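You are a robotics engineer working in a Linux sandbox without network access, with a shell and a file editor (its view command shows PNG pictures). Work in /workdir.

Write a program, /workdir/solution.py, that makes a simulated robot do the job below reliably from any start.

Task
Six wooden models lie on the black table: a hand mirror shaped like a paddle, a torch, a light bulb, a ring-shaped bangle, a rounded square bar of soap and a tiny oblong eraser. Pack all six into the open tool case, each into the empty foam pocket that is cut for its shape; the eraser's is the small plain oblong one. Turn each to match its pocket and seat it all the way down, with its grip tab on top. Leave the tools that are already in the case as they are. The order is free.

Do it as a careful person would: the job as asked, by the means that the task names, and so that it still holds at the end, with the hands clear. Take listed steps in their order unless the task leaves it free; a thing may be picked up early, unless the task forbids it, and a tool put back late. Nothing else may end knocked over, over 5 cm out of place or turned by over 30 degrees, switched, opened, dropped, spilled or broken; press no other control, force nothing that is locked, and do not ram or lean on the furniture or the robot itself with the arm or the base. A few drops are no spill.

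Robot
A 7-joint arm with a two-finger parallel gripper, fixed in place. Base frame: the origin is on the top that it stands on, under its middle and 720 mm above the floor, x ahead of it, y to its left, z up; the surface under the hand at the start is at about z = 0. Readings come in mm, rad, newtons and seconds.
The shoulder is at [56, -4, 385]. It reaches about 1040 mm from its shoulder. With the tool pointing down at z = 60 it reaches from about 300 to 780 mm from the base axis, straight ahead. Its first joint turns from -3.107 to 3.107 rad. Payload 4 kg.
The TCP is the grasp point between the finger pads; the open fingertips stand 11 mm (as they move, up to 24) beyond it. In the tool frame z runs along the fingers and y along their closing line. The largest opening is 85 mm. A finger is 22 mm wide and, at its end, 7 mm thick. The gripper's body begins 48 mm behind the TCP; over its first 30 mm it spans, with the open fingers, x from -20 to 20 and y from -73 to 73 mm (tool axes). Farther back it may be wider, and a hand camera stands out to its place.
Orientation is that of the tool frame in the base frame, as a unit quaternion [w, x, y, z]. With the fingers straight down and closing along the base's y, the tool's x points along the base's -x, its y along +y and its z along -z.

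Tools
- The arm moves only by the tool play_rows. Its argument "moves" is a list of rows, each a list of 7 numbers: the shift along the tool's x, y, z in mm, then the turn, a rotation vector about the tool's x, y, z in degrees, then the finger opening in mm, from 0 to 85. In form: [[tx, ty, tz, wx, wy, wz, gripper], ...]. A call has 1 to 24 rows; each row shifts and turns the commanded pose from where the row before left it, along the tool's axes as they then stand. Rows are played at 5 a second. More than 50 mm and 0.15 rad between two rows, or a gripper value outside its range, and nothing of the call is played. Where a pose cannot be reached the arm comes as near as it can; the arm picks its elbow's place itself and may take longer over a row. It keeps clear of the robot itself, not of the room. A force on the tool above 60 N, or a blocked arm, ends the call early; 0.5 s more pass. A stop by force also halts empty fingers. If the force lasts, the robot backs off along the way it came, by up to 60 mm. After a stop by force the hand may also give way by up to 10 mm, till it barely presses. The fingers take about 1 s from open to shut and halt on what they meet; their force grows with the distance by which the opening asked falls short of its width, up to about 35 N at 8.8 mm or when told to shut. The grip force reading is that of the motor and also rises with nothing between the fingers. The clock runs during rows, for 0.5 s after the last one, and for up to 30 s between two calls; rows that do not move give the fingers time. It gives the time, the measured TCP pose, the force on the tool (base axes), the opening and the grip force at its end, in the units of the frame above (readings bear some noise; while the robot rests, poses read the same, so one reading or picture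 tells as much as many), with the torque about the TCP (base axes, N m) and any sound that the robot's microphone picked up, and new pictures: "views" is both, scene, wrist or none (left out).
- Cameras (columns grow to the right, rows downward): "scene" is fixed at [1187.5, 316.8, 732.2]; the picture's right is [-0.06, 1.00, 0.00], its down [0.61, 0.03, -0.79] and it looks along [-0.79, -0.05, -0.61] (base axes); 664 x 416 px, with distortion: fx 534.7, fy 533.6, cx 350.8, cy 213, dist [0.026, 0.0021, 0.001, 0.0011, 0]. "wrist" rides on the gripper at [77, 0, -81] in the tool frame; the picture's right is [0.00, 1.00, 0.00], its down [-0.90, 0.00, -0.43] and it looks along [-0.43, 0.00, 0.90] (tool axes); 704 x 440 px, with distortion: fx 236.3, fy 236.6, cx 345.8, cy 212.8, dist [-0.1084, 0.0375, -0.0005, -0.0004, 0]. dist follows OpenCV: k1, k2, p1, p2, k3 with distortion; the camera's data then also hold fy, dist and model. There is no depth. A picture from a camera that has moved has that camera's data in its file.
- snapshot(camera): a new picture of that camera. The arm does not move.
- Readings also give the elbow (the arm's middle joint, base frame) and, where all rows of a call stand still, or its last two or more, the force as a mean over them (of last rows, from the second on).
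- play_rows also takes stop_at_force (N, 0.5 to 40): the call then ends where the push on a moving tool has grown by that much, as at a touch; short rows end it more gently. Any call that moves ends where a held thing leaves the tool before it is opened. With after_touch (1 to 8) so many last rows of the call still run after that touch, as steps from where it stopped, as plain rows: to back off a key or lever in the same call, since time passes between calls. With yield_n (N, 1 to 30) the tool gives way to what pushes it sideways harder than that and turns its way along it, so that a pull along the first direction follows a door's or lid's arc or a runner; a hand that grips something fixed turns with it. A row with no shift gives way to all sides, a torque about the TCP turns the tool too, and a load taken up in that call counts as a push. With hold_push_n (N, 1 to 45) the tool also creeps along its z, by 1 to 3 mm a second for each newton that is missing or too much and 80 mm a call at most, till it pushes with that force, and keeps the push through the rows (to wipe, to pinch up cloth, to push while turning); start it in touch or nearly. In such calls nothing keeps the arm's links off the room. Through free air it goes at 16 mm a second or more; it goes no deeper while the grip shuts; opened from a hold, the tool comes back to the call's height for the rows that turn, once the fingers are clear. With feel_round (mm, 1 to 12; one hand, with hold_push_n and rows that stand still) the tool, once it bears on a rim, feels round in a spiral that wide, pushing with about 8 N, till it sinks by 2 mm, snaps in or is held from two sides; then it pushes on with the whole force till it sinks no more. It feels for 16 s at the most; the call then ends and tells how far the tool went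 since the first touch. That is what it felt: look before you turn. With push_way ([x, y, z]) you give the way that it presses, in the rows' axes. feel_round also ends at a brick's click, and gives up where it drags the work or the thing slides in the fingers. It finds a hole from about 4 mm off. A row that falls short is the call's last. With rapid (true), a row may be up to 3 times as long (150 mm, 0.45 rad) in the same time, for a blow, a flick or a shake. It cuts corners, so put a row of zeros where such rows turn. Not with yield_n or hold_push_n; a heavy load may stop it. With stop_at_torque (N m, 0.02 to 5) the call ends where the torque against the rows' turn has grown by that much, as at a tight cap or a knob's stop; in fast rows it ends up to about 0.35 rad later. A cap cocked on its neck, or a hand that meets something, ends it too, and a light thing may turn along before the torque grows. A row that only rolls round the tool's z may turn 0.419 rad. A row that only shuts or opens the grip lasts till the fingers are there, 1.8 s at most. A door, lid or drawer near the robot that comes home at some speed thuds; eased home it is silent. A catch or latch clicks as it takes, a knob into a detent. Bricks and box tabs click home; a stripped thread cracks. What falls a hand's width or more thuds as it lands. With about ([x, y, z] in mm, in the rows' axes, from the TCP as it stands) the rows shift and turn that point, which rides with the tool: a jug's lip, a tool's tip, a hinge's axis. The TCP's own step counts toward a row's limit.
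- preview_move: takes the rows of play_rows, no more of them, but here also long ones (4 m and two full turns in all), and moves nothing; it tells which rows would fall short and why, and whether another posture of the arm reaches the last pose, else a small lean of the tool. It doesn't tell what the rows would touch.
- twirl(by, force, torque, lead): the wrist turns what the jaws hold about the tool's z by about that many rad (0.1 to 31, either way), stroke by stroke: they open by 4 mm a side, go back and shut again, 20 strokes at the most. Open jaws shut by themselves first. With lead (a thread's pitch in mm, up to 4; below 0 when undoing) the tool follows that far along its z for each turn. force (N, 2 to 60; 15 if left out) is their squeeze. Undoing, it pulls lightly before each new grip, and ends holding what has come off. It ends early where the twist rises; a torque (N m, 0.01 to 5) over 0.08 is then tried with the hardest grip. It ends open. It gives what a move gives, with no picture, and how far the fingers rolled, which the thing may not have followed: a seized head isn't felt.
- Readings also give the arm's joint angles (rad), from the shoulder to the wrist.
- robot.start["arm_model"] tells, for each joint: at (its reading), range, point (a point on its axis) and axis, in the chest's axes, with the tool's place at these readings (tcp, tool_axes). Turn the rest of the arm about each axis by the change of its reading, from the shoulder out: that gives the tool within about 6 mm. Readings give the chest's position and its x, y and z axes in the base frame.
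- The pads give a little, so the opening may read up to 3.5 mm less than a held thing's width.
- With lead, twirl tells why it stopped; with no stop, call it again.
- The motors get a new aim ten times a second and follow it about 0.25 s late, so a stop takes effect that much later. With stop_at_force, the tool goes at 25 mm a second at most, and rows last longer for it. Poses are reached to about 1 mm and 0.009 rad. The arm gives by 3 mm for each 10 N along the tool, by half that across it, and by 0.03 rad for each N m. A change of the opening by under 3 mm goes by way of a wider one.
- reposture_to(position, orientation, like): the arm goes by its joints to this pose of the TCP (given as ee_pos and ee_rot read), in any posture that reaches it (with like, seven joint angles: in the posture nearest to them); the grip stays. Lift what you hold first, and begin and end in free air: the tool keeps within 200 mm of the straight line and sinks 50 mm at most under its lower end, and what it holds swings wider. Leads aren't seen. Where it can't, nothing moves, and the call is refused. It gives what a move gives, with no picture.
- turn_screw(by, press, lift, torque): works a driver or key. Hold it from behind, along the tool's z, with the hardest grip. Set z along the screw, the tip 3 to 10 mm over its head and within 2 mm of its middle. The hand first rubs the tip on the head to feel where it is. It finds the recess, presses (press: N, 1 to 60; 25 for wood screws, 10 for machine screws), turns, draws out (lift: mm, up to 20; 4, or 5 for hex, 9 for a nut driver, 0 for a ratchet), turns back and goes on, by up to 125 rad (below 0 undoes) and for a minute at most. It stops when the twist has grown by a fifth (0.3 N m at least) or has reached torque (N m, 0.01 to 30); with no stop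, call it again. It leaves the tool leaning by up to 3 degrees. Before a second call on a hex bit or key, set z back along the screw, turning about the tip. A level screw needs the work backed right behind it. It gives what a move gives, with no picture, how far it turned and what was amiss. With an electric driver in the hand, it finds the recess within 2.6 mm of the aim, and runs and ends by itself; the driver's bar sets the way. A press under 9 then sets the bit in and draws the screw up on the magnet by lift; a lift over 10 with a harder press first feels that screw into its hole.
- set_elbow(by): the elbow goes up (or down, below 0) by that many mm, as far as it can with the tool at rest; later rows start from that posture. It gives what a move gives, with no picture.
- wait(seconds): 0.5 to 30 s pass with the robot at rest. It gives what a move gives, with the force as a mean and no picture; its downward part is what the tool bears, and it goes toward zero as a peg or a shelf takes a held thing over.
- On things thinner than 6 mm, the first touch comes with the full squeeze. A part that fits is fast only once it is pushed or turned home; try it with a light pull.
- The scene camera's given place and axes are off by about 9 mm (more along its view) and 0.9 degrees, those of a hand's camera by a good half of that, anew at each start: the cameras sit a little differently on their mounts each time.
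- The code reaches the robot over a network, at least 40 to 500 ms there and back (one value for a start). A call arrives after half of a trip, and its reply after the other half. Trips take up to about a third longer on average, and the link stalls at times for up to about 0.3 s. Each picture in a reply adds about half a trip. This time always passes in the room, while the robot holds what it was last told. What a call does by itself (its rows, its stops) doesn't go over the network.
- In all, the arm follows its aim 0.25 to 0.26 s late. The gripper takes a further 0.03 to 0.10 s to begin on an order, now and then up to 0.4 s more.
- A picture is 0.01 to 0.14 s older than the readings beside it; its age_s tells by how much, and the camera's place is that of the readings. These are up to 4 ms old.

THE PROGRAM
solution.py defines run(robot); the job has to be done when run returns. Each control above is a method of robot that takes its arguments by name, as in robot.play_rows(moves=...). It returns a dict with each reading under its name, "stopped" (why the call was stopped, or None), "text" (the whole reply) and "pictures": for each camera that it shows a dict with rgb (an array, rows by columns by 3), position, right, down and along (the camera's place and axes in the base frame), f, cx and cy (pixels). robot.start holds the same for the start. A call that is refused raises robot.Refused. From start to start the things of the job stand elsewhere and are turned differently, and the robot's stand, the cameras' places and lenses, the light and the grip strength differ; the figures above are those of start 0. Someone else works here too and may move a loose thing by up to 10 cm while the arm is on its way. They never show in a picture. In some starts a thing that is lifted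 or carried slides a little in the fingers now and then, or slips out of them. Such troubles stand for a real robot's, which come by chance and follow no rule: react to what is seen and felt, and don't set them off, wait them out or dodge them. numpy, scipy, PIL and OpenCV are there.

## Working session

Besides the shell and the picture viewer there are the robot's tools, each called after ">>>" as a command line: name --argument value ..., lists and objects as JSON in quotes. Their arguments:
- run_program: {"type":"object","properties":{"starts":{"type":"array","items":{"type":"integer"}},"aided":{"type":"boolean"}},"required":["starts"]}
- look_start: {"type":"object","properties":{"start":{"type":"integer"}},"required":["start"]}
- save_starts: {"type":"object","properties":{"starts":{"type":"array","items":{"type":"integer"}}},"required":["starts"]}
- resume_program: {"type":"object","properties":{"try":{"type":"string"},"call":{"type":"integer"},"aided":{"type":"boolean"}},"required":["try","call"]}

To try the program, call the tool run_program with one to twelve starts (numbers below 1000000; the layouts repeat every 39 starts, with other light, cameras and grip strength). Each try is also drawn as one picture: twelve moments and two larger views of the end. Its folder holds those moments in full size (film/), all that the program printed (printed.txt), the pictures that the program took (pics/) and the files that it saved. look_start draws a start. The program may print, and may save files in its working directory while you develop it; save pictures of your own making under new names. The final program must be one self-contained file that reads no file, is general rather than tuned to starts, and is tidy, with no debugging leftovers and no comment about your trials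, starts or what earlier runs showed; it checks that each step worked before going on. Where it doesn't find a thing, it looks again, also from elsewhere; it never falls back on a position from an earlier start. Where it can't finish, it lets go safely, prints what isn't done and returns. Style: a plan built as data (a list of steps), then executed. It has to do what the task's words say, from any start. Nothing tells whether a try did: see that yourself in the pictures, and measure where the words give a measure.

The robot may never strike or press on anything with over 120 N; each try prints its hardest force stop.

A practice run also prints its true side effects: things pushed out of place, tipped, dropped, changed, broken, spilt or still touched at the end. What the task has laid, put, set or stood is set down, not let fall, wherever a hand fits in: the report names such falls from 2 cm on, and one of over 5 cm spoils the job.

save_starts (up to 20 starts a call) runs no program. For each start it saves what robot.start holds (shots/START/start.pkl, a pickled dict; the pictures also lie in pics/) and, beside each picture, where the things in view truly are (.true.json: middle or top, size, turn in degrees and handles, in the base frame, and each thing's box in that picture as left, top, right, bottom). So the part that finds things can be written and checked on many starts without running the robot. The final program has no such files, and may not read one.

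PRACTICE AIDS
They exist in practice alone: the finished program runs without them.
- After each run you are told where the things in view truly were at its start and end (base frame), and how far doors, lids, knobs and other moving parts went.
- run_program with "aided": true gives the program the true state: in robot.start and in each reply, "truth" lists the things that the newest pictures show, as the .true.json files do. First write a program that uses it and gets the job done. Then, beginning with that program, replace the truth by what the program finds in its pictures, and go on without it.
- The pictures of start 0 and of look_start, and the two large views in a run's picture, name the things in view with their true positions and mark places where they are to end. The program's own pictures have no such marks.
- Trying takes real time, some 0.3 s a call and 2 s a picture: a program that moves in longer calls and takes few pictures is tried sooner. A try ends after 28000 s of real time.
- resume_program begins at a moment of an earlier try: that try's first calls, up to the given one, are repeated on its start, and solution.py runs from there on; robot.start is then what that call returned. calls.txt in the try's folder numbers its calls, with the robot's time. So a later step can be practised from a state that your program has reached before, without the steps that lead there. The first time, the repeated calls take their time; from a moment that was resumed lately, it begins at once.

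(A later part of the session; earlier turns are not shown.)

```bash
cd /workdir/dev; ls; wc -l src/*.py; grep "\[" o2.txt | head -30; tail -3 o2.txt; ps aux | grep python | head
```

```text
an.py
ba.py
ba_004_start27.pkl
ba_004_start3.pkl
build.sh
cal
cases
chk.py
cs.py
drop.py
e1.py
e2.py
ed.py
env.py
env2.py
ep.py
ep1.pkl
ep2.pkl
ep3.pkl
exp2.py
explib.py
hyp_ep1.pkl
hyp_ep2.pkl
hyp_ep3.pkl
ld.py
lib.py
m1.png
m2.png
mont.py
nt.sh
o1.txt
o2.txt
objv.py
old
ortho.png
ortho.py
pairs.pkl
probe.py
roll.py
rp.py
sh.py
shapefit.py
sl.py
src
t1.py
t10.py
t11.py
t12.py
t13.py
t14.py
t15.py
t16.py
t17.py
t18.py
t19.py
t2.py
t20.py
t21.py
t22.py
t23.py
t24.py
t25.py
t26.py
t27.py
t3.py
t4.py
t5.py
t6.py
t7.py
t8.py
t9.py
tab.py
tip.py
wrap.py
  108 src/a_head.py
  215 src/b_shapes.py
  461 src/c_vision.py
  243 src/d_arm.py
  342 src/e_plan.py
  439 src/f_job.py
 1808 total
10 10 1 1 [mirror [ 571. -765.] c[265. 422.] y153 NOGRIP] 2 1 1 [mirror [ 571. -765.] c[265. 422.] y153 NOGRIP] FAIL
22 22 1 1 [mirror [ 662. -760.] c[260. 512.] y19 NOGRIP] 1 1 1 [mirror [ 662. -760.] c[260. 512.] y19 NOGRIP] FAIL
30 2 1 1 2 1 1 1 
31 3 1 1 1 1 1 1 
32 4 1 1 2 1 1 1 
agent     6067  0.0  0.0   4320  2640 ?        S    19:38   0:00 grep python
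```

```bash
cd /workdir/dev; cat src/a_head.py src/b_shapes.py src/c_vision.py
```

```text
"""Pack six wooden models into the foam pockets of a tool case.

Lengths are in mm and angles in rad. A pose is a 4 x 4 matrix. The case's frame has its origin
on the table below the foam, x along the hinge and y from the lid towards the latches.
"""
import itertools
from contextlib import suppress
from copy import copy
from dataclasses import dataclass, replace
from functools import cache, cached_property, partial

import cv2
import numpy as np
from numpy.linalg import inv as inverse
from scipy.sparse.csgraph import dijkstra
from scipy.spatial import ConvexHull
from scipy.spatial.transform import Rotation


class Setback(Exception):
    """A step did not work."""


class DeadEnd(Setback):
    """A step cannot work as things stand."""


# ---------------------------------------------------------------------------------- geometry

def pose(shift=(0, 0, 0), turn=(0, 0, 0)):
    """The pose with this origin and this rotation vector or matrix."""
    result = np.eye(4)
    result[:3, :3] = turn if np.ndim(turn) == 2 else cv2.Rodrigues(np.array(turn, float))[0]
    result[:3, 3] = shift
    return result


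def flat_pose(x, y, yaw, z=0.0):
    return pose((x, y, z), (0, 0, yaw))


def apply(frame, points):
    return np.asarray(points, float) @ frame[:3, :3].T + frame[:3, 3]


def carry(frames, points):
    """The same points in each of many frames."""
    return points @ frames[:, :3, :3].transpose(0, 2, 1) + frames[:, None, :3, 3]


def shifted(frame, shift):
    return pose(shift) @ frame


def raised(frame, height):
    return shifted(frame, (0, 0, height))


def turned_about(point, turn):
    """The motion that turns by this rotation vector about a point."""
    return pose(point, turn) @ pose(-np.asarray(point))


def turn_vector(matrix):
    return Rotation.from_matrix(matrix[..., :3, :3]).as_rotvec()


def turn_onto(a, b):
    """The rotation vector that takes one direction to another."""
    return Rotation.align_vectors([b], [a])[0].as_rotvec()


def yaw_of(frame):
    return np.arctan2(frame[1, 0], frame[0, 0])


def tilt_of(frame):
    return np.arccos(np.clip(frame[2, 2], -1, 1))


def length(vectors):
    return np.linalg.norm(vectors, axis=-1)


def unit(vectors):
    vectors = np.asarray(vectors, float)
    return vectors / np.maximum(length(vectors), 1e-9)[..., None]


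def difference(a, b):
    """Distance and angle between two poses."""
    return length(a[:3, 3] - b[:3, 3]), length(turn_vector(inverse(a) @ b))


def box_distance(points, low, high):
    """Signed distance from an axis-aligned box."""
    outside = np.array([np.maximum(low[k] - points[..., k], points[..., k] - high[k]) for k in range(3)])
    return np.sqrt((np.maximum(outside, 0) ** 2).sum(0)) + np.minimum(outside.max(0), 0)


def rod_distance(points, a, b, radius):
    a, along = np.asarray(a, float), np.subtract(b, a)
    share = np.clip((points - a) @ along / (along @ along), 0, 1)
    return length(points - a - share[..., None] * along) - radius


TOOL_DOWN = pose(turn=(0, np.pi, 0))


# ------------------------------------------------------------- shapes of the models and foam

def arc(x, y, radii, first=0, last=360, count=25):
    angles = np.radians(np.linspace(first, last, count))
    return np.column_stack([np.cos(angles), np.sin(angles)]) * radii + (x, y)


def oblong(x0, x1, y0, y1, radius):
    """A rectangle with round corners, anticlockwise."""
    x0, x1, y0, y1 = x0 + radius, x1 - radius, y0 + radius, y1 - radius
    corners = [(x1, y1), (x0, y1), (x0, y0), (x1, y0)]
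    return np.vstack([arc(x, y, radius, 90 * k, 90 * k + 90, 5) for k, (x, y) in enumerate(corners)])


def both_sides(half):
    """An outline from its half with positive y, listed towards negative x."""
    half = np.array(half, float)
    return np.vstack([half, half[::-1] * (1, -1)])


def prism(outline, *heights):
    return np.array([(x, y, z) for z in heights for x, y in outline], float)


def block(low, high):
    return np.array(list(itertools.product(*zip(low, high))), float)


def slab(x0, x1, half_width, radius, height, bevel):
    """A plate with round corners, its edges bevelled by this inset and rise."""
    inset, rise = bevel
    inner = oblong(x0 + inset, x1 - inset, inset - half_width, half_width - inset, radius - inset)
    outer = oblong(x0, x1, -half_width, half_width, radius)
    return np.vstack([prism(outer, rise, height - rise), prism(inner, 0, height)])


def turned(*profile):
    """A solid round the x axis, from pairs of x and radius."""
    return np.array([(x, y, z) for x, radius in profile for y, z in arc(0, 0, radius)[:-1]])


@dataclass(eq=False)
class Shape:
    """A model, standing on z = 0 with its tab up and along x."""
    name: str
    body: list                  # convex parts, as their corners
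    tab: np.ndarray             # pose of the middle of the tab's top
    tab_size: tuple             # length, thickness, height
    centre: tuple               # of its weight
    pinches: list               # middle, direction and width of each place where the body can be gripped
    pocket: np.ndarray          # outline of its pocket
    seat: np.ndarray            # its pose in the case when packed
    symmetry: int = 1           # in how many turns it fits the pocket
    axle: np.ndarray = None     # frame whose x is the axis on which it can roll
    rolls: tuple = ()           # turns about that axis at which it comes to rest

    @cached_property
    def parts(self):
        long, thick, high = self.tab_size
        return [*self.body, apply(self.tab, block((-long / 2, -thick / 2, -high), (long / 2, thick / 2, 0)))]

    @cached_property
    def corners(self):
        return np.vstack(self.parts)

    @cached_property
    def radius(self):
        return length(self.corners - self.centre).max()

    @cached_property
    def boxes(self):
        """A few boxes that hold all of it."""
        parts = self.parts if len(self.body) < 5 else [np.vstack(self.body), self.parts[-1]]
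        return [(part.min(0), part.max(0)) for part in parts]

    @cached_property
    def cloud(self):
        """Points spread through its boxes."""
        return np.array([point for low, high in self.boxes for point in itertools.product(
            *(np.linspace(a, b, 2 + int((b - a) / 30)) for a, b in zip(low, high)))])

    @cached_property
    def seats(self):
        return [self.seat @ flat_pose(0, 0, 2 * np.pi * k / self.symmetry) for k in range(self.symmetry)]

    def on_table(self, turn):
        """Its pose when it is turned like this and touches the table, its centre over the origin."""
        frame = pose(turn=turn)
        x, y, _ = apply(frame, self.centre)
        return shifted(frame, (-x, -y, -apply(frame, self.corners)[:, 2].min()))

    @cached_property
    def rests(self):
        """The poses in which it can lie on the table, upright first."""
        if self.axle is not None:
            turns = [side * roll * self.axle[:3, 0] for roll in self.rolls for side in (1, -1)]
        else:
            planes = ConvexHull(self.corners - self.centre).equations
            normals, heights = planes[:, :3], -planes[:, 3]
            stable = (((normals * heights[:, None]) @ normals.T - heights).max(1) < 0.01) & (heights < 60)
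            downs = [(0, 0, -1)]
            for down in normals[stable][np.argsort(heights[stable])]:
                if np.dot(downs, down).max() < 0.9:
                    downs.append(down)
            turns = sorted((turn_onto(down, downs[0]) for down in downs[1:]), key=length)
        return [flat_pose(-self.centre[0], -self.centre[1], 0), *map(self.on_table, turns)]

    @cached_property
    def tilts(self):
        """The poses on an edge from which it settles upright by itself, the flattest first."""
        def height(turn):
            return apply(self.on_table(turn), self.centre)[2]

        turns = [tilt * axis for tilt in (0.25, 0.5, 0.75, 0.9, 1.1) for axis in prism(arc(0, 0, 1, 0, 270, 4), 0)]
        return [self.on_table(turn) for turn in turns if self.axle is None
                and height(turn) < min(self.centre[2] + 35, height(turn + 0.15 * unit(turn)) - 0.3)]

    def distance(self, points):
        """Distance from its boxes."""
        return np.min([box_distance(points, *box) for box in self.boxes], axis=0)

    @cached_property
    def planes(self):
        return [np.unique(ConvexHull(part).equations.round(4), axis=0).T for part in self.parts]

    def close_distance(self, points):
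        """Distance from the planes of its faces."""
        return np.min([(points @ faces[:3] + faces[3]).max(1) for faces in self.planes], axis=0)


def pinches_round(axle, x, width):
    return [(apply(axle, (x, 0, 0)), axle[:3, 1:3] @ way, width) for way in arc(0, 0, 1, 0, 170, 18)]


def mirror_shape():
    body = [slab(-10.6, 129.7, 52.1, 18.4, 13, (1.8, 2.1)), slab(-129.8, 0, 9.2, 5, 12.7, (1.8, 2.1))]
    pocket = both_sides([*arc(112, 34, 21, 0, 90, 6), *arc(8, 34, 21, 90, 180, 6), (-13, 12),
                         *arc(-125, 4, 8, 90, 180, 4)])
    pinches = [((-32, 0, 6.4), (0, 1, 0), 18.4), *(((43, y, 6.5), (0, 0, 1), 13) for y in (-43, 43))]
    return Shape("mirror", body, tab=pose((42.8, 0, 35.4)), tab_size=(44, 7, 19.7), centre=(43, 0, 7),
                 pinches=pinches, pocket=pocket, seat=flat_pose(-6, -96.8, 0, 189))


def torch_shape():
    axle = pose((0, 0, 22.7), (0, -0.065, 0))
    body = [apply(axle, turned((x, radius), (98.8, radius)))
            for x, radius in ((-97.6, 15.5), (50.1, 19.2), (63.7, 22.9), (77.5, 26.5))]
    pocket = both_sides([(102, 29.4), (73, 29.4), (43, 19.8), (-102, 19.8)])
    return Shape("torch", body, tab=axle @ pose((-11.1, 0, 33.8)), tab_size=(49.6, 7, 20), centre=(18, 0, 24),
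                 pinches=pinches_round(axle, 31, 33), pocket=pocket, seat=flat_pose(142, 155.6, np.pi, 173),
                 axle=axle, rolls=(0.35, 1.4, 2))


def bulb_shape():
    axle = pose((-16.4, 0, 27.9), (0, 0.266, 0))
    body = [turned(*arc(0, 0, 28, 180, 60, 10), (25.1, 17.5)), turned((25.1, 17.5), (37.6, 12.8)),
            turned((37.6, 12.8), (55.2, 12.4), (61.7, 4))]
    pocket = both_sides([(47.5, 13), (44, 15.5), (20, 16.5), (12, 20), *arc(-17, 0, 31, 55, 180, 10)])
    return Shape("bulb", [apply(axle, part) for part in body], tab=pose((-4.3, 0, 72.5), (0, 0.231, 0)),
                 tab_size=(26, 7.5, 20), centre=(-9, 0, 27), pinches=pinches_round(axle, 0, 56), pocket=pocket,
                 seat=flat_pose(71, 79, np.radians(-128), 165), axle=axle, rolls=(0.5, 1, 1.5, 2))


def bangle_shape():
    outer, inner = arc(0.2, 1.7, (33.9, 37.9)), arc(0.2, 1.7, (25.6, 29))
    body = [prism([*outer[k:k + 2], *inner[k:k + 2]], 0, 11.6) for k in range(len(outer) - 1)]
    body.append(prism(oblong(-13.8, 13.8, -39.3, -29, 3), 0, 11.6))
    pocket = np.array([*arc(0, 1.5, (36.7, 41), -62, 242), (-17, -39), (-13, -42.5), (13, -42.5), (17, -39)])
    pinches = [((*(a + b) / 2, 5.8), unit((*(a - b), 0)), length(a - b))
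               for a, b in [(outer[0], outer[12]), *zip(outer[:13:3], inner[:13:3])]]
    return Shape("bangle", body, tab=pose((0, -32.4, 31)), tab_size=(11.5, 7.3, 18.7), centre=(0, -2, 7),
                 pinches=pinches, pocket=pocket, seat=flat_pose(-14, -2.1, np.radians(60), 191))


def soap_shape():
    return Shape("soap", [slab(-30.8, 30.8, 30.8, 17, 21.6, (4, 5.5))], tab=pose((0, 0, 38.8)),
                 tab_size=(35.6, 7, 19.9), centre=(0, 0, 12),
                 pinches=[((0, 0, 10.8), way, 61.6) for way in ((1, 0, 0), (0, 1, 0))],
                 pocket=oblong(-34, 34, -34, 34, 21), seat=flat_pose(80, -0.9, 0, 185), symmetry=4)


def eraser_shape():
    return Shape("eraser", [slab(-12.1, 12.1, 20, 4.7, 9.8, (2.5, 2.1))], tab=pose((0, 0, 30.9)),
                 tab_size=(22, 5.3, 21.1), centre=(0, 0, 8),
                 pinches=[((0, 0, 5), (1, 0, 0), 24.2), ((0, 0, 5), (0, 1, 0), 40)],
                 pocket=oblong(-20, 20, -31.7, 31.7, 8), seat=flat_pose(-96, -46.9, 0, 193), symmetry=2)


SHAPES = [bulb_shape(), torch_shape(), mirror_shape(), soap_shape(), bangle_shape(), eraser_shape()]
FOAM_TOP = 209
FOAM = oblong(-314.5, 340.5, -221, 254, 1)
OTHER_POCKETS = [
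    oblong(-235, -137.3, -137.6, -120.1, 4),
    oblong(-118.8, -40.4, -136.2, -120.5, 4),
    np.array([(-194.4, -5.6), (-64.8, -5.6), (-64.8, 37.4), (-96, 37.4), (-96, 54.6), (-163.2, 54.6),
              (-163.2, 37.4), (-194.4, 37.4)]),
    np.array([*arc(146.2, 105.3, 23.2, -57, 237, 15), *arc(146.2, -35, 24.5, 121, 243, 8), (140.5, -53),
              (140.5, -32), (151.9, -32), (151.9, -53), *arc(146.2, -35, 24.5, -63, 59, 8)]),
]
PACKED_TOOLS = [
    oblong(-241, -146, -74, -12, 5),
    oblong(-117, -15, 135, 175, 1),
    np.array([(-228, 148), (-117, 142), (-117, 168), (-228, 162)]),
    np.array([*arc(-211, 80.5, 32.5, 30, 330, 15), *arc(-12, 82.5, 34, 208, 335, 8), (-18, 69), (-26, 82.5),
              (-18, 96), *arc(-12, 82.5, 34, 25, 152, 8)]),
    np.array([(186.5, 116), (186.5, -85), (177, -105), (144, -103), (149, -121), (171, -133), (203, -138),
              (251, -136), (251, -101), (212, -107), (212, 116)]),
    np.array([(237, 100), (237, -40), (246, -66), (257, -40), (257, 100)]),
]


def pocket_outline(shape):
    return apply(shape.seat, prism(shape.pocket, 0))[:, :2]


# ------------------------------------------------------------------------------------ vision

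GOOD_FIT = 0.55                 # the score from which a fit is believed
SURE_FIT = 0.72                 # the score from which no better one is looked for
SLIDING = (8, 8, 0.5, 0.003, 0.003, 0.2)    # how far a pose may be off, along and about x, y and z
ANY_WAY = (6, 6, 6, 0.2, 0.2, 0.2)
UPRIGHT, TIPPED, ASKEW = range(3)           # how a model may lie: on its base, on any face, on other things


def tool_pose(reading):
    return pose(reading["ee_pos"], Rotation.from_quat(np.roll(reading["ee_rot"], -1)).as_matrix())


def picture_pose(picture):
    axes = np.column_stack([picture["right"], picture["down"], picture["along"]])
    return pose(picture["position"], Rotation.from_matrix(axes).as_matrix())


def sample(image, pixels):
    """Interpolated values at a 2-D array of pixel places."""
    return cv2.remap(image, pixels.astype(np.float32), None, cv2.INTER_LINEAR,
                     borderMode=cv2.BORDER_REPLICATE)


def disc(radius):
    return cv2.getStructuringElement(cv2.MORPH_ELLIPSE, (2 * radius + 1,) * 2)


def fill(image, outline, value=1):
    cv2.fillPoly(image, [np.round(np.reshape(outline, (-1, 2)) * 16).astype(np.int32)], value, shift=4)


def hull(points):
    """Indices of the convex hull, anticlockwise as a picture shows it."""
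    return cv2.convexHull(np.float32(points), clockwise=True, returnPoints=False)[:, 0]


def ramp(values, low, high):
    return np.clip((values - low) / (high - low), 0, 1)


def fingertip(gap):
    """How far the fingertips stand beyond the TCP."""
    return np.interp(gap, (0, 20, 40, 60, 85), (24, 23.7, 22, 18.6, 11))


def hand_parts(gap):
< truncated lines 372-511 >
... facing = [-cv2.contourArea(face, oriented=True) > 1.1 * cv2.arcLength(face, True) for face in faces]
    if any(facing) and apply(inverse(shape.tab), eye)[2] > -shape.tab_size[2]:
        first = next(k for k in range(4) if facing[k] and not facing[k - 1])
        run = slice(first, first + sum(facing) + 1)
        rim = np.vstack([foot[run], top[run][::-1]])
        edges.append((*along_outline(rim, step, drawn(rim)), "shade"))
    return edges


def find_edges(view, frame, edges, reach, room):
    """Looks across each expected edge for the step in the picture.

    Returns the visible points, their normals, the places found and each step's strength.
    """
    found = []
    for points, directions, layer in edges:
        seen = view.shows(apply(frame, points), room)
        if not seen.any():
            continue
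        points, directions = points[seen], directions[seen]
        pixels = view.project(apply(frame, points))
        normals = unit(view.project(apply(frame, points + 0.1 * directions)) - pixels)[:, ::-1] * (-1, 1)
        offsets = np.arange(-reach - 2, reach + 2.1, 0.5)
        profile = sample(getattr(view, layer), pixels[:, None] + offsets[:, None] * normals[:, None])
        steps = profile[:, :-6] + profile[:, 1:-5] - profile[:, 5:-1] - profile[:, 6:]
        steps = np.atleast_3d(steps).max(2) / 2
        offsets = offsets[3:-3]
        best = 1 + np.argmax((np.tanh(steps) * (1 - 0.4 * (offsets / reach) ** 2))[:, 1:-1], 1)
        before, peak, after = (steps[np.arange(len(best)), best + k] for k in (-1, 0, 1))
        fine = np.clip(0.25 * (after - before) / np.maximum(2 * peak - before - after, 1e-3), -0.5, 0.5)
        places = pixels + (offsets[best] + fine)[:, None] * normals
        found.append((points, normals, places, ramp(peak, 0.12, 0.45)))
    return [np.concatenate(column) for column in zip(*found)]


@dataclass
class Fit:
    frame: np.ndarray
    score: float                # share of the expected edges that the pictures bear out
    seen: float                 # share of the expected edges that are in view
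    count: int                  # number of points that were compared


def judge(views, edges_of, frame, room=None):
    support, expected = [np.zeros(0)], 0
    for view in views:
        edges = edges_of(view, frame)
        expected += sum(len(points) for points, _, _ in edges)
        found = find_edges(view, frame, edges, 3, room)
        if found:
            points, _, places, strength = found
            miss = length(view.project(apply(frame, points)) - places)
            slack = 0.8 + 0.6 * view.focal[0] / length(apply(frame, points) - view.eye[:3, 3])
            support.append(strength * np.exp(-0.5 * (miss / slack) ** 2))
    support = np.concatenate(support)
    count = max(len(support), 15)
    return Fit(frame, support.sum() / count, len(support) / max(expected, 1), count)


def judge_tab(shape, views, frame, room):
    return judge(views, lambda view, frame: shape_edges(shape, view, frame)[1:], frame, room)


def refine(views, edges_of, frame, spread, reaches, axes=None, room=None, mount_spread=()):
    """Moves a frame till its edges meet those in the pictures.

    spread tells how far it may be off, along and about the given axes. With a mount_spread,
    the camera's mount is corrected as well.
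    """
    axes = frame if axes is None else axes
    local, camera = inverse(axes) @ frame, views[0].camera
    mount, scales = camera.mount, np.array([*spread, *mount_spread], float)

    def unpack(values):
        values = values * scales
        return (axes @ pose(values[:3], values[3:6]) @ local,
                mount @ pose(values[6:9], values[9:]) if mount_spread else mount)

    def misses(values, matches):
        placed, mounted = unpack(values)
        return np.concatenate([
            ((view.pixels(apply(inverse(view.carrier @ mounted) @ placed, points)) - places) * normals).sum(1)
            for view, (points, normals, places, _) in matches])

    values, identity = np.zeros(len(scales)), np.eye(len(scales))
    for reach in reaches:
        matches = [(view, found) for view in views
                   if (found := find_edges(view, frame, edges_of(view, frame), reach, room))]
        if not matches:
            break
        strength = np.concatenate([found[3] for _, found in matches])
        miss = misses(values, matches)
        rates = np.column_stack([(misses(values + 1e-3 * way, matches) - miss) / 1e-3 for way in identity])
        step = np.zeros(len(scales))
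        for softness in (1.0, 0.5, 0.25, 0.25):
            weights = 0.5 * strength / (1 + ((miss + rates @ step) / (softness * reach)) ** 2)
            weighted = rates.T * weights
            step = -np.linalg.solve(weighted @ rates + identity, weighted @ miss + values)
        values = values + step
        frame, camera.mount = unpack(values)
    return judge(views, edges_of, frame, room)


def grid(low, high, cell, height):
    x, y = np.meshgrid(np.arange(low[0], high[0], cell), np.arange(low[1], high[1], cell))
    return np.stack([x, y, np.full(x.shape, height)], -1)


def spot_case(view, around, radius, turns, cell):
    """The case's rough pose from its white rim and the tools in it, and how well these match."""
    low, high = FOAM.min(0) - 12, FOAM.max(0) + 12
    light = np.full(grid(low, high, cell, 0).shape[:2], 230, np.float32)
    wood = np.zeros_like(light)
    fill(light, (FOAM - low) / cell, 125)
    for outline in OTHER_POCKETS + [pocket_outline(shape) for shape in SHAPES]:
        fill(light, (outline - low) / cell, 85)
    for outline in PACKED_TOOLS:
        fill(light, (outline - low) / cell, 220)
        fill(wood, (outline - low) / cell, 1)
    ground, matches = grid(low - radius, high + radius, cell, FOAM_TOP), []
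    red = np.ascontiguousarray(view.rgb[..., 0])
    warmth = ramp(red - view.rgb[..., 2], 12, 45)
    for turn in turns:
        frame = around @ flat_pose(0, 0, turn)
        points = apply(frame, ground)
        pixels, seen = view.project(points), view.shows(points)
        match = sum(cv2.matchTemplate(np.where(seen, sample(image, pixels), blank).astype(np.float32),
                                      cv2.GaussianBlur(template, (0, 0), 1), cv2.TM_CCOEFF_NORMED)
                    for image, template, blank in ((red, light, 120), (warmth, wood, 0.1)))
        _, score, _, place = cv2.minMaxLoc(match / 2)
        matches.append((frame @ flat_pose(*(np.array(place) * cell - radius), 0), score))
    return max(matches, key=lambda match: match[1])


def fit_case(views, case, spread, reaches, empty, mount_spread=()):
    """Fits the rims of the empty pockets; for a rough fit, also the foam's own rim and the tools."""
    edges = [foam_edges([*OTHER_POCKETS, *map(pocket_outline, empty)], "shade")]
    if reaches[0] > 6:
        edges += [foam_edges([FOAM], "shade"), foam_edges(PACKED_TOOLS, "wood")]
    return refine(views, lambda view, frame: edges, case, spread, reaches, mount_spread=mount_spread)


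def fit_model(shape, views, frame, room, spread=None):
    """Fits a model that lies still; unless a spread is given, it stays true to the table."""
    axes = pose(apply(frame, shape.centre))
    if spread is None and frame[2, 3] > 100:
        spread = ANY_WAY
    elif spread is None and shape.axle is not None:
        axle = frame @ shape.axle
        across = unit(np.cross((0, 0, 1), axle[:3, 0]))
        axes = pose(axle[:3, 3], np.column_stack([axle[:3, 0], across, np.cross(axle[:3, 0], across)]))
        spread = (8, 8, 1.5, 0.3, 0.03, 0.2)
    elif spread is None:
        spread = (8, 8, 2, 0.15, 0.15, 0.2) if tilt_of(frame) > 0.15 else SLIDING
    return refine(views, partial(shape_edges, shape), frame, spread, (8, 6, 4, 3, 2), axes, room)


def fit_held_model(shape, view, frame, room):
    """Fits a model in the fingers, and tells whether it has plainly slid or swung between the pads."""
    def silhouette(view, frame):
        return shape_edges(shape, view, frame)[:2]

    closing = view.carrier[:3, 1]
    level = unit(np.cross(closing, (0, 0, -1)))
    pads = pose(apply(view.carrier, (0, 0, 16)), np.column_stack([level, closing, np.cross(level, closing)]))
    still = refine([view], silhouette, frame, (0.4, 0.5, 0.4, 0.004, 0.004, 0.01), (4, 3, 3), pads, room)
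    options = [(max(still.score, GOOD_FIT), still)]
    for slide, swing in itertools.product((2, 6, 10), (0, 0.12, -0.12, 0.35, -0.35)) if still.score < 0.92 else ():
        axes = pads @ pose((0, 0, slide), (0, swing, 0))
        spread = (0.4, 0.5, 2.5, 0.005, 0.06 if swing else 0.004, 0.01)
        fit = refine([view], silhouette, axes @ inverse(pads) @ frame, spread, (8, 6, 4, 3, 3), axes, room)
        doubt = 0.04 + 2 / fit.count + 0.07 * bool(swing)
        options.append((fit.score * np.sqrt(min(fit.count / still.count, 1)) - doubt, fit))
    best = max(options, key=lambda option: option[0])[1]
    return best, best is not still


def wood_patches(views, room, level):
    """Middle and radius of each patch on the table or foam that all views show as wood."""
    ground = (apply(room.case, grid(FOAM.min(0) + 8, FOAM.max(0) - 8, 3, FOAM_TOP + 7)) if level
              else apply(room.table, grid(*TABLE, 3, 7)))
    wood, seen = np.uint8(room.without(*SHAPES).from_things(ground) > 3), False
    for view in views:
        eye = view.eye[:3, 3]
        shown = view.shows(ground, room) & (length(ground - eye) < 2.4 * (eye[2] - level))
        wood &= ~shown | (sample(view.solid, view.project(ground)) > 0.5)
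        seen = seen | shown
    count, labels = cv2.connectedComponents(cv2.morphologyEx(wood & seen, cv2.MORPH_CLOSE, disc(2)))
    patches = [np.float32(ground[labels == label][:, :2]) for label in range(1, count)]
    circles = [cv2.minEnclosingCircle(points) for points in patches if len(points) > 30]
    return [(np.array([*middle, room.level_under((*middle, level))]), radius) for middle, radius in circles]


def match_shadows(shape, views, room, middle, radius, stances):
    """Poses near a patch, each with how well the model's shadow from each eye matches the wood."""
    cell = max(1.5, shape.radius / 45)
    half, slide = cell * round((shape.radius + 55) / cell), cell * round(min(0.8 * radius + 6, 130) / cell)
    ground = middle + grid([-half - slide] * 2, [half + slide] * 2, cell, 0)
    maps = [np.float32(view.shows(ground, room) * (sample(view.solid, view.project(ground)) - 0.5))
            for view in views]
    for stance, yaw in itertools.product(stances, np.radians(np.arange(0, 360, 7.5 if shape.radius > 80 else 15))):
        frame, match = pose(middle, (0, 0, yaw)) @ stance, 0
        for view, wood in zip(views, maps):
            eye, shadow = view.eye[:3, 3], np.zeros([round(2 * half / cell)] * 2, np.uint8)
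            for part in shape.parts:
                rays = apply(frame, part) - eye
                flat = (eye - middle + rays * (middle[2] - eye[2]) / rays[:, 2:])[:, :2]
                fill(shadow, (flat[hull(flat)] + half) / cell)
            border = cv2.dilate(shadow, disc(4)) - shadow
            template = np.float32(shadow / max(shadow.sum(), 1) - border / max(border.sum(), 1))
            match = match + cv2.matchTemplate(wood, template, cv2.TM_CCORR) / len(views)
        _, score, _, place = cv2.minMaxLoc(match)
        yield score, shifted(frame, (*(np.array(place) * cell - slide), 0))


def guess_poses(shape, views, room, middle, radius, lie):
    """The few poses near a patch that are worth fitting."""
    stances = shape.rests[:1] if lie == UPRIGHT else shape.rests
    if lie == ASKEW:
        slope = min(0.45, 22 / shape.radius)
        turns = [pose(turn=turn) for turn in prism([(0, 0), *arc(0, 0, slope, 0, 300, 6)], 0)]
        stances = [raised(shape.on_table((turn @ rest)[:3, :3]), height) for rest in stances for turn in turns
                   for height in ((12, 0, -16, -32) if middle[2] else (4,)) if -height < shape.radius - 20]
    guesses = sorted(match_shadows(shape, views, room, middle, radius, stances), key=lambda guess: -guess[0])
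    guesses = [frame for match, frame in guesses if match > max(0.35, guesses[0][0] - 0.15)]
    count = 30 if lie == ASKEW else 6
    return guesses[:count] + [frame for frame in guesses[count:] if tilt_of(frame) < 0.1][:2]


def roll_to_tab(shape, views, frame, room):
    """Rolls a round model till the most of its tab is borne out."""
    rolled = [frame @ shape.axle @ pose(turn=(roll, 0, 0)) @ inverse(shape.axle)
              for roll in np.radians(np.arange(0, 360, 3))]
    fits = [judge_tab(shape, views, frame, room) for frame in rolled]
    return max(fits, key=lambda fit: (fit.score - 0.25) * fit.count).frame


def fits_on_patch(shape, views, room, middle, radius, lie):
    """The ways in which a model may make up a patch of wood, their scores cut where they are in doubt."""
    def fitted(frame):
        fit = fit_model(shape, views, frame, room, ANY_WAY if lie == ASKEW else None)
        return replace(fit, score=fit.score - 0.06 * (lie == ASKEW) - max(0.45 - fit.seen, 0))

    guesses = guess_poses(shape, views[:2], room, middle, radius, lie)
    if shape in room.models and length(room.models[shape][:3, 3] - middle) < 80 and (middle[2] or lie == ASKEW):
        guesses.append(room.models[shape])
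    fits = sorted(map(fitted, guesses), key=lambda fit: -fit.score)
    if shape.axle is not None:
        fits = [fitted(roll_to_tab(shape, views, fit.frame, room)) for fit in fits[:1] if fit.score > 0.42]
    return [fit for fit in fits if fit.score > GOOD_FIT]


def find_models(shapes, views, room, level, worst_lie):
    """The poses of those of the models that the views show on the table or the foam."""
    views = [view.clear_of(room.without(*shapes)) for view in views]
    patches, ranking, found = [], [], {}
    for middle, radius in wood_patches(views, room, level):
        around = middle + prism(arc(0, 0, 0.7 * radius, count=9), 7)
        near = [view for view in views if view.shows(around, room).mean() > 0.5]
        patches.append((sorted(near, key=lambda view: length(view.eye[:3, 3] - middle))[:3], middle, radius))
    for shape in shapes:
        for lie in range(worst_lie + 1):
            fits = [(fit, judge_tab(shape, near, fit.frame, room)) for near, middle, radius in patches
                    if near and radius > 0.4 * shape.radius
                    for fit in fits_on_patch(shape, near, room, middle, radius, lie)]
            ranking += [(fit.score + 0.3 * tab.score + 0.05 * (tilt_of(fit.frame) < 0.15), shape, fit.frame)
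                        for fit, tab in fits]
            if any(fit.score > SURE_FIT for fit, _ in fits):
                break
    for _, shape, frame in sorted(ranking, key=lambda entry: -entry[0]):
        if shape not in found and all(other.distance(apply(inverse(place) @ frame, shape.centre)) > 0
                                      for other, place in found.items()):
            found[shape] = frame
    return found
```

```bash
cd /workdir/dev; sed -n 45,195p src/c_vision.py
```

```text
    return np.interp(gap, (0, 20, 40, 60, 85), (24, 23.7, 22, 18.6, 11))


def hand_parts(gap):
    """The parts of the hand that its own camera sees, in the tool's frame."""
    tip, inner = fingertip(gap), gap / 2
    link = np.vstack([block((-14, inner, tip - 56), (14, inner + 27, tip - 49)),
                      block((-18, 0, -80), (18, 64, -66))])
    finger = [block((-11, inner, tip - 41), (11, inner + 8, tip)),
              block((-13, inner, tip - 52), (13, inner + 15, tip - 40)), link]
    return finger + [part * (1, -1, 1) for part in finger] + [block((-22, -30, -90), (22, 30, -47))]


@dataclass
class Camera:
    """What is learnt about a camera: where it sits on its carrier, and its colour cast."""
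    mount: np.ndarray
    blue_gain: float = 1.03


class View:
    """One picture, and the pose of what carries its camera."""

    def __init__(self, picture, camera, carrier, gap=None):
        self.rgb = np.asarray(picture["rgb"], np.float32)
        self.camera, self.carrier, self.gap = camera, carrier, gap
        self.focal = np.array([picture["f"], picture.get("fy", picture["f"])])
        self.centre = np.array([picture["cx"], picture["cy"]])
        self.lens = picture.get("dist", np.zeros(5))
        self.develop()

    @property
    def eye(self):
        return self.carrier @ self.camera.mount

    def develop(self):
        """Works out the maps of wood, of what may be wood, of shade and of what the hand leaves free."""
        red, blue = self.rgb[..., 0], self.rgb[..., 2]
        warm = ramp(red - self.camera.blue_gain * blue, 5, 40)
        # Overexposed wood is as white as glare, but it ends sharply where glare fades out.
        crisp = ramp(cv2.morphologyEx(red, cv2.MORPH_GRADIENT, disc(2)), 120, 165)
        pale = ramp(red, 90, 250) * cv2.GaussianBlur(cv2.dilate(crisp, disc(3)), (0, 0), 1.5)
        self.wood = np.dstack([warm, np.maximum(warm, pale)]).astype(np.float32)
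        self.solid = np.maximum(warm, ramp(red, 170, 230)).astype(np.float32)
        self.shade = -2.5 * np.log(cv2.GaussianBlur(blue + self.rgb[..., 1], (0, 0), 0.6) + 30)
        self.free = np.pad(np.ones_like(red, bool)[5:-5, 5:-5], 5)
        if self.gap is not None:
            self.free &= ~self.cover(hand_parts(self.gap), self.carrier)

    def cover(self, parts, frame):
        """The pixels that convex parts take up, with a small border."""
        covered = np.zeros(self.rgb.shape[:2], np.uint8)
        for part in parts:
            local = apply(inverse(self.eye) @ frame, part)
            if local[:, 2].min() > 5:
                fill(covered, self.pixels(along_outline(local[hull(local[:, :2] / local[:, 2:])], 3)[0]))
        return cv2.dilate(covered, disc(4)) > 0

    def cover_foam(self, outlines, room):
        """The pixels that outlines on the foam take up."""
        covered = np.zeros(self.free.shape, np.uint8)
        for outline in outlines if self.eye[2, 3] > FOAM_TOP else ():
            local = apply(inverse(self.eye) @ room.case, along_outline(prism(outline, FOAM_TOP), 5)[0])
            if local[:, 2].max() > 5:
                fill(covered, self.pixels(local[local[:, 2] > 5]))
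        return covered

    def clear_of(self, room):
        """The same view without the room's wooden things, and with what outshines the foam taken for wood."""
        view = copy(self)
        view.free = self.free & (cv2.dilate(self.cover_foam(PACKED_TOOLS, room), disc(4)) == 0)
        for shape, frame in room.models.items():
            view.free &= ~self.cover(shape.parts, frame)
        foam, red = self.cover_foam([FOAM], room) > 0, self.rgb[..., 0]
        if (foam & view.free).any():
            bright = foam * ramp(red, min(np.median(red[foam & view.free]) + 30, 200), 250)
            view.wood = np.float32(np.dstack([self.wood, np.maximum(self.wood[..., 0], bright)]))
        return view

    def pixels(self, local):
        """Pixel places of points in the camera's frame."""
        flat = local[..., :2] / np.maximum(local[..., 2:], 1)
        flat = flat / np.maximum(length(flat) / 2.2, 1)[..., None]
        x, y = flat[..., 0], flat[..., 1]
        k1, k2, p1, p2, k3 = self.lens
        r = x * x + y * y
        scale = 1 + r * (k1 + r * (k2 + r * k3)) + 2 * (p1 * y + p2 * x)
        return np.stack([x * scale + p2 * r, y * scale + p1 * r], -1) * self.focal + self.centre

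    def project(self, points):
        return self.pixels(apply(inverse(self.eye), points))

    def shows(self, points, room=None):
        """Which points are in the picture, and hidden by neither the hand nor the room."""
        local = apply(inverse(self.eye), points)
        limit = np.array(self.free.shape[::-1]) - 1
        place = np.clip(np.round(self.pixels(local)), 0, limit).astype(int)
        seen = (self.free[place[..., 1], place[..., 0]] > 0) & (local[..., 2] > 20)
        return seen & ~room.hides(self.eye[:3, 3], points) if room else seen


def along_outline(corners, step, drawn=None):
    """Evenly spaced points on a closed outline, with its direction at each."""
    sides = np.roll(corners, -1, 0) - corners
    spans = length(sides if drawn is None else np.roll(drawn, -1, 0) - drawn) + 1e-9
    ends = np.cumsum(spans)
    places = np.arange(step / 2, ends[-1], step)
    side = np.searchsorted(ends, places)
    share = 1 - (ends[side] - places) / spans[side]
    return corners[side] + share[:, None] * sides[side], unit(sides[side])


def foam_edges(outlines, layer):
    rims = [along_outline(prism(outline, FOAM_TOP - 1), 5) for outline in outlines]
    return (*map(np.vstack, zip(*rims)), layer)


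def shape_edges(shape, view, frame):
    """Points on the silhouette of the model's body, on that of its tab, and round the tab's shaded faces."""
    eye = apply(inverse(frame), view.eye[:3, 3])
    to_eye = inverse(view.eye) @ frame

    def drawn(points):
        local = apply(to_eye, points)
        return np.clip(local[:, :2] / np.maximum(local[:, 2:], 10), -2.5, 2.5) * view.focal

    extent = drawn(shape.corners)
    origin, size = extent.min(0) - 4, np.ptp(extent, axis=0) + 9
    step = max(1.5, size.max() / 50)
    mask, rims = np.zeros(size[::-1].astype(int), np.uint8), []
    for part in shape.parts:
        flat = drawn(part)
        rim = hull(flat)
        fill(mask, flat[rim] - origin)
        rims.append(along_outline(part[rim], step, flat[rim]))
    points, directions = map(np.vstack, zip(*rims))
    flat = drawn(points)
    beyond = flat + 1.8 * unit(drawn(points + 0.1 * directions) - flat)[:, ::-1] * (-1, 1) - origin
    column, row = np.clip(np.round(beyond), 0, size - 1).astype(int).T
    outer, on_tab = mask[row, column] == 0, np.arange(len(points))[::-1] < len(rims[-1][0])
    edges = [(points[which], directions[which], "wood") for which in (outer & ~on_tab, outer & on_tab)]
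    foot, top = shape.parts[-1][[(0, 4, 6, 2) * 2, (1, 5, 7, 3) * 2], :]
    faces = [np.float32(drawn([foot[k], foot[k + 1], top[k + 1], top[k]])) for k in range(4)]
    facing = [-cv2.contourArea(face, oriented=True) > 1.1 * cv2.arcLength(face, True) for face in faces]
    if any(facing) and apply(inverse(shape.tab), eye)[2] > -shape.tab_size[2]:
        first = next(k for k in range(4) if facing[k] and not facing[k - 1])
        run = slice(first, first + sum(facing) + 1)
        rim = np.vstack([foot[run], top[run][::-1]])
        edges.append((*along_outline(rim, step, drawn(rim)), "shade"))
    return edges
```

```bash
cd /workdir/dev; cat src/d_arm.py
```

```text
# ------------------------------------------------------------------------ kinematics and room

STAND = ((-135, -150, -50), (108, 210, 88))
POST = ((-80, 155, 0), (-80, 155, 1500), 38)
COLUMN = ((60, 0, 0), (60, 0, 385), 60)

# The workplace, in the case's frame.
TABLE = ((-650, -300), (400, 990))
CASE_BODY = ((-330, -236, 48), (354, 272, 222))
CASE_BOXES = [
    ((-330, -236, 48), (354, 272, FOAM_TOP)),
    ((-330, 254, 48), (354, 272, 222)),         # walls
    ((-330, -236, 48), (-314, 272, 222)),
    ((340, -236, 48), (354, 272, 222)),
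    ((-330, -400, 215), (354, -236, 780)),      # lid
    ((-192, 265, 130), (-142, 284, 215)),       # latches
    ((168, 265, 130), (218, 284, 215)),
    ((-335, -236, -50), (-290, 275, 50)),       # trestles
    ((314, -236, -50), (359, 275, 50)),
    ((-140, 76, 200), (-80, 88, 231)),          # tabs of the packed tools
    ((-199, -74, 200), (-187, -14, 234)),
    ((-92, 149, 200), (-36, 161, 233)),
    ((193, -88, 200), (205, -26, 234)),
    ((241, -18, 200), (253, 38, 234)),
    ((400, -190, -50), (750, 845, 338)),        # shelf beyond the case
    ((440, -190, 338), (750, 845, 520)),        # things on the shelf
    ((-380, 975, -50), (750, 1000, 520)),       # glass screen
]
CASE_STAYS = [((x, -27, 215), (x, -275, 410), 12) for x in (-311, 336)]

# Gripper body, camera and wrist as balls (x, y, z, radius) in the tool's frame, with 4 mm to spare.
HAND_BALLS = np.array(
    [(0, y, -62, 25) for y in (-50, -25, 0, 25, 50)] + [(0, -50, -42, 25), (0, 50, -42, 25)]
    + [(0, 0, -95, 44), (0, 0, -125, 48), (0, 0, -160, 50), (0, 0, -195, 50), (0, 0, -230, 52),
       (0, 0, -265, 56), (-45, 0, -88, 32), (-45, 0, -112, 32), (85, 0, -98, 28),
       (58, 0, -120, 22), (60, -28, -160, 29), (60, 28, -160, 29), (60, 0, -160, 29)], float)


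@dataclass
class Load:
    """A model in the fingers."""
    shape: Shape
    hold: np.ndarray            # the tool's pose in the model's frame, as last seen
    settled: np.ndarray = None  # the same when it was gripped or last slid

    @property
    def points(self):
        return apply(inverse(self.hold), self.shape.cloud)


def hand_balls(gap, load=None):
    """The whole hand as balls, with the points of what it holds."""
    tip = fingertip(gap)
    finger = np.array([(x, gap / 2 + 4, tip - back, 4) for x in (-7, 7) for back in (4, 18, 32)]
                      + [(0, gap / 2 + 16, tip - 48, 18), (0, min(gap / 2 + 16, 50), -42, 25)])
    held = [np.pad(load.points, ((0, 0), (0, 1)))] if load else []
    return np.vstack([HAND_BALLS, finger, finger * (1, -1, 1, 1), *held])


class Room:
    """Where the case and the models are, and how far points lie from all that must not be hit."""

    def __init__(self, case, models=(), doubt=0):
        self.case, self.models = case, dict(models)
        self.doubt = doubt      # how far the case may be from where it is thought to be

    @property
    def table(self):
        """The case's frame, set level on the table."""
        return flat_pose(*self.case[:2, 3], yaw_of(self.case))

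    def without(self, *shapes):
        return Room(self.case, {shape: frame for shape, frame in self.models.items() if shape not in shapes})

    def move_case(self, case):
        """Gives the case a new pose; what lies in it goes along."""
        motion, self.case = case @ inverse(self.case), case
        self.models.update({shape: motion @ frame for shape, frame in self.models.items() if frame[2, 3] > 100})

    def from_things(self, points):
        local = apply(inverse(self.case), points)
        return np.min([box_distance(points, *STAND), rod_distance(points, *POST)]
                      + [box_distance(local, *box) - self.doubt for box in CASE_BOXES]
                      + [rod_distance(local, *rod) - self.doubt for rod in CASE_STAYS]
                      + [shape.distance(apply(inverse(frame), points)) for shape, frame in self.models.items()],
                      axis=0)

    def from_edges(self, points):
        """How far points lie inside the table's open edges."""
        local = apply(inverse(self.table), points)
        return np.minimum(local[..., 0] - TABLE[0][0], TABLE[1][1] - local[..., 1])

    def clearance(self, tools, balls):
        """For each tool pose, the least distance of the balls from the things, table and column."""
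        points = carry(tools, balls[:, :3])
        distances = np.min([self.from_things(points), points[..., 2], rod_distance(points, *COLUMN)], axis=0)
        return (distances - balls[:, 3]).min(1)

    def hides(self, eye, points):
        """Which points are hidden from an eye: on the table by the case or stand, in a pocket by the foam."""
        behind = False
        for frame, box in ((np.eye(4), STAND), (inverse(self.case), CASE_BODY)):
            origin, ends = apply(frame, eye), apply(frame, points)
            rays = ends - origin + 1e-9
            crossings = [(np.array(corner) - origin) / rays for corner in box]
            enters, leaves = np.minimum(*crossings).max(-1), np.maximum(*crossings).min(-1)
            behind = behind | (enters < leaves) & (enters < 1) & (leaves > 0)
        on_foam = origin + rays * (FOAM_TOP - origin[..., 2:]) / rays[..., 2:]
        cells = np.clip(np.round(on_foam) + 300, 0, 599).astype(int)
        sunk = (ends[..., 2] < FOAM_TOP - 2) & (pocket_map()[cells[..., 1], cells[..., 0]] == 0)
        return behind & ((box_distance(ends, *CASE_BODY) > 0) | sunk)

    def level_under(self, point):
        """The height of the foam or of the table, whichever lies under a point."""
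        x, y, _ = apply(inverse(self.case), point)
        in_case = point[2] > 100 and box_distance(np.array([x, y, 100]), *CASE_BODY) < 0
        return apply(self.case, (x, y, FOAM_TOP))[2] if in_case else 0

    def is_seated(self, shape):
        """Whether a model was last seen all the way down in its pocket, tab on top."""
        if shape not in self.models:
            return False
        frame = inverse(self.case) @ self.models[shape]
        spine = [*(shape.corners[[shape.corners[:, 0].argmin(), shape.corners[:, 0].argmax()]] * (1, 0, 1)),
                 shape.tab[:3, 3]]
        points = shape.corners if shape.axle is None else spine
        sunk = np.abs(apply(frame, points) - apply(shape.seat, points))[:, 2].max() < 6.5
        placed = any(np.less(difference(frame, seat), (15, 0.26)).all() for seat in shape.seats)
        return sunk and placed and tilt_of(frame) < 0.15

    def is_covered(self, shape):
        """Whether a stray model lies over this model's pocket."""
        rim = apply(self.case, foam_edges([pocket_outline(shape)], None)[0] + (0, 0, 5))
        return any(other.distance(apply(inverse(frame), rim)).min() < 0 for other, frame in self.models.items()
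                   if other is not shape and not self.is_seated(other))


@cache
def pocket_map():
    """The six pockets, at one cell a mm, with the case's origin in the middle."""
    cells = np.zeros((600, 600), np.uint8)
    for shape in SHAPES:
        fill(cells, pocket_outline(shape) + 300)
    return cells


def axis_turns(axis, angles):
    cross = np.cross(np.eye(3), axis)
    angles = np.asarray(angles)[:, None, None]
    return np.eye(3) + np.sin(angles) * cross + (1 - np.cos(angles)) * (cross @ cross)


class Kinematics:
    """The arm's geometry; every method works on many postures at once."""

    SWIVELS = (0, 0.35, -0.35, 0.7, -0.7, 1.1, -1.1)
    LINK_RADII = np.array([60, 52, 52, 60, 72, 58, 48, 48, 54, 62])
    ELBOW_ROOM = 118            # that the robot itself keeps between its elbow and its post

    def __init__(self, start):
        model = start["arm_model"]
        chest = pose(start["chest position"], np.array(start["chest axes"]).T)
        self.zero = np.array(model["at"])
        self.low, self.high = np.array(model["range"]).T
        self.low[3] = max(self.low[3], 0.2)     # an arm that is stretched out follows rows badly
        self.points = apply(chest, model["point"])
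        self.axes = unit(np.array(model["axis"]) @ chest[:3, :3].T)
        self.tool = chest @ pose(model["tcp"], np.array(model["tool_axes"]).T)
        tools, points, _ = self.forward(np.zeros((1, 7)))
        self.upright = tools[0, :3, :3]
        self.shoulder = np.array([*points[0, 0, :2], points[0, 1, 2]])
        self.upper, self.fore, self.hand = np.diff([*points[0, 1::2, 2], tools[0, 2, 3]])

    def forward(self, joints):
        """Tool poses, and a point on each joint's axis with that axis."""
        turn, shift = np.tile(np.eye(3), (len(joints), 1, 1)), np.zeros((len(joints), 3))
        points, axes = [], []
        for point, axis, angles in zip(self.points, self.axes, (joints - self.zero).T):
            points.append(shift + turn @ point)
            axes.append(turn @ axis)
            turn = turn @ axis_turns(axis, angles)
            shift = points[-1] - turn @ point
        frames = np.tile(np.eye(4), (len(joints), 1, 1))
        frames[:, :3, :3], frames[:, :3, 3] = turn, shift
        return frames @ self.tool, np.stack(points, 1), np.stack(axes, 1)

    def follow(self, joints, targets, rounds=6):
        """The nearby postures that reach the targets, and whether they do."""
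        for count in range(rounds + 1):
            tools, points, axes = self.forward(joints)
            twist = 0.5 * np.cross(tools[:, :3, :3], targets[..., :3, :3], axis=-2).sum(-1)
            error = np.hstack([targets[..., :3, 3] - tools[:, :3, 3], 300 * twist])
            if count == rounds:
                return joints, length(error) < 1
            rates = np.concatenate([np.cross(axes, tools[:, None, :3, 3] - points), 300 * axes], 2)
            gram = rates.transpose(0, 2, 1) @ rates + 25 * np.eye(6)
            step = (rates @ np.linalg.solve(gram, error[..., None]))[..., 0]
            joints = joints + step / np.maximum(1, np.abs(step).max(1, keepdims=True) / 0.5)

    def postures(self, targets):
        """Elbow-up postures for the targets, and the index of the target that each reaches."""
        index = np.repeat(np.arange(len(targets)), 2 * len(self.SWIVELS))
        q3, flip = np.tile(list(itertools.product(self.SWIVELS, (1, -1))), (len(targets), 1)).T
        goals = np.asarray(targets)[index]
        wrist = goals[:, :3, 3] - self.hand * goals[:, :3, 2] - self.shoulder
        bend = (length(wrist) ** 2 - self.upper ** 2 - self.fore ** 2) / (2 * self.upper * self.fore)
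        q4 = np.arccos(np.clip(bend, -1, 1))
        ahead, aside = self.fore * np.sin(q4) * np.array([np.cos(q3), -np.sin(q3)])
        reach = np.sqrt(np.maximum(length(wrist[:, :2]) ** 2 - aside ** 2, 1))
        q2 = np.arctan2(reach, wrist[:, 2]) - np.arctan2(ahead, self.upper + self.fore * np.cos(q4))
        q1 = np.arctan2(wrist[:, 1], wrist[:, 0]) - np.arctan2(aside, reach)
        _, y, z = np.eye(3)
        forearm = axis_turns(z, q1) @ axis_turns(y, q2) @ axis_turns(z, -q3) @ axis_turns(y, q4)
        rest = forearm.transpose(0, 2, 1) @ goals[:, :3, :3] @ self.upright.T
        q5 = -np.arctan2(flip * rest[:, 1, 2], flip * rest[:, 0, 2])
        q6 = flip * np.arccos(np.clip(rest[:, 2, 2], -1, 1))
        q7 = -np.arctan2(flip * rest[:, 2, 1], -flip * rest[:, 2, 0])
        joints = np.stack([q1, q2, q3, q4, q5, q6, q7], 1)
        near = (bend < 1) & (self.slack(joints) > -0.05)
        joints, good = self.follow(joints[near], goals[near], 4)
        good &= self.slack(joints) > 0.03
        return joints[good], index[near][good]

    def slack(self, joints):
        """How far the nearest joint is from its end."""
        return np.minimum(joints - self.low, self.high - joints).min(-1)

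    def strain(self, joints):
        """A cost that grows near the joints' ends, near singular postures and with a swung elbow."""
        room = np.minimum(joints - self.low, self.high - joints)
        return (8 * (np.maximum(0.5 - room, 0) ** 2).sum(1) + 0.3 * joints[:, 2] ** 2
                + 8 * np.maximum(0.4 - np.abs(joints[:, 5]), 0) ** 2)

    def link_clearance(self, joints, room):
        """The least distance of the upper arm, forearm and wrist from the room."""
        _, points, _ = self.forward(joints)
        shares = np.linspace(0.2, 1, 5)[:, None]
        links = np.concatenate([points[:, [a]] + shares * (points[:, [a + 2]] - points[:, [a]])
                                for a in (1, 3)], 1)
        clearance = (np.minimum(room.from_things(links), links[..., 2]) - self.LINK_RADII).min(1)
        return np.minimum(clearance, rod_distance(points[:, 3], *POST) - self.ELBOW_ROOM)
```

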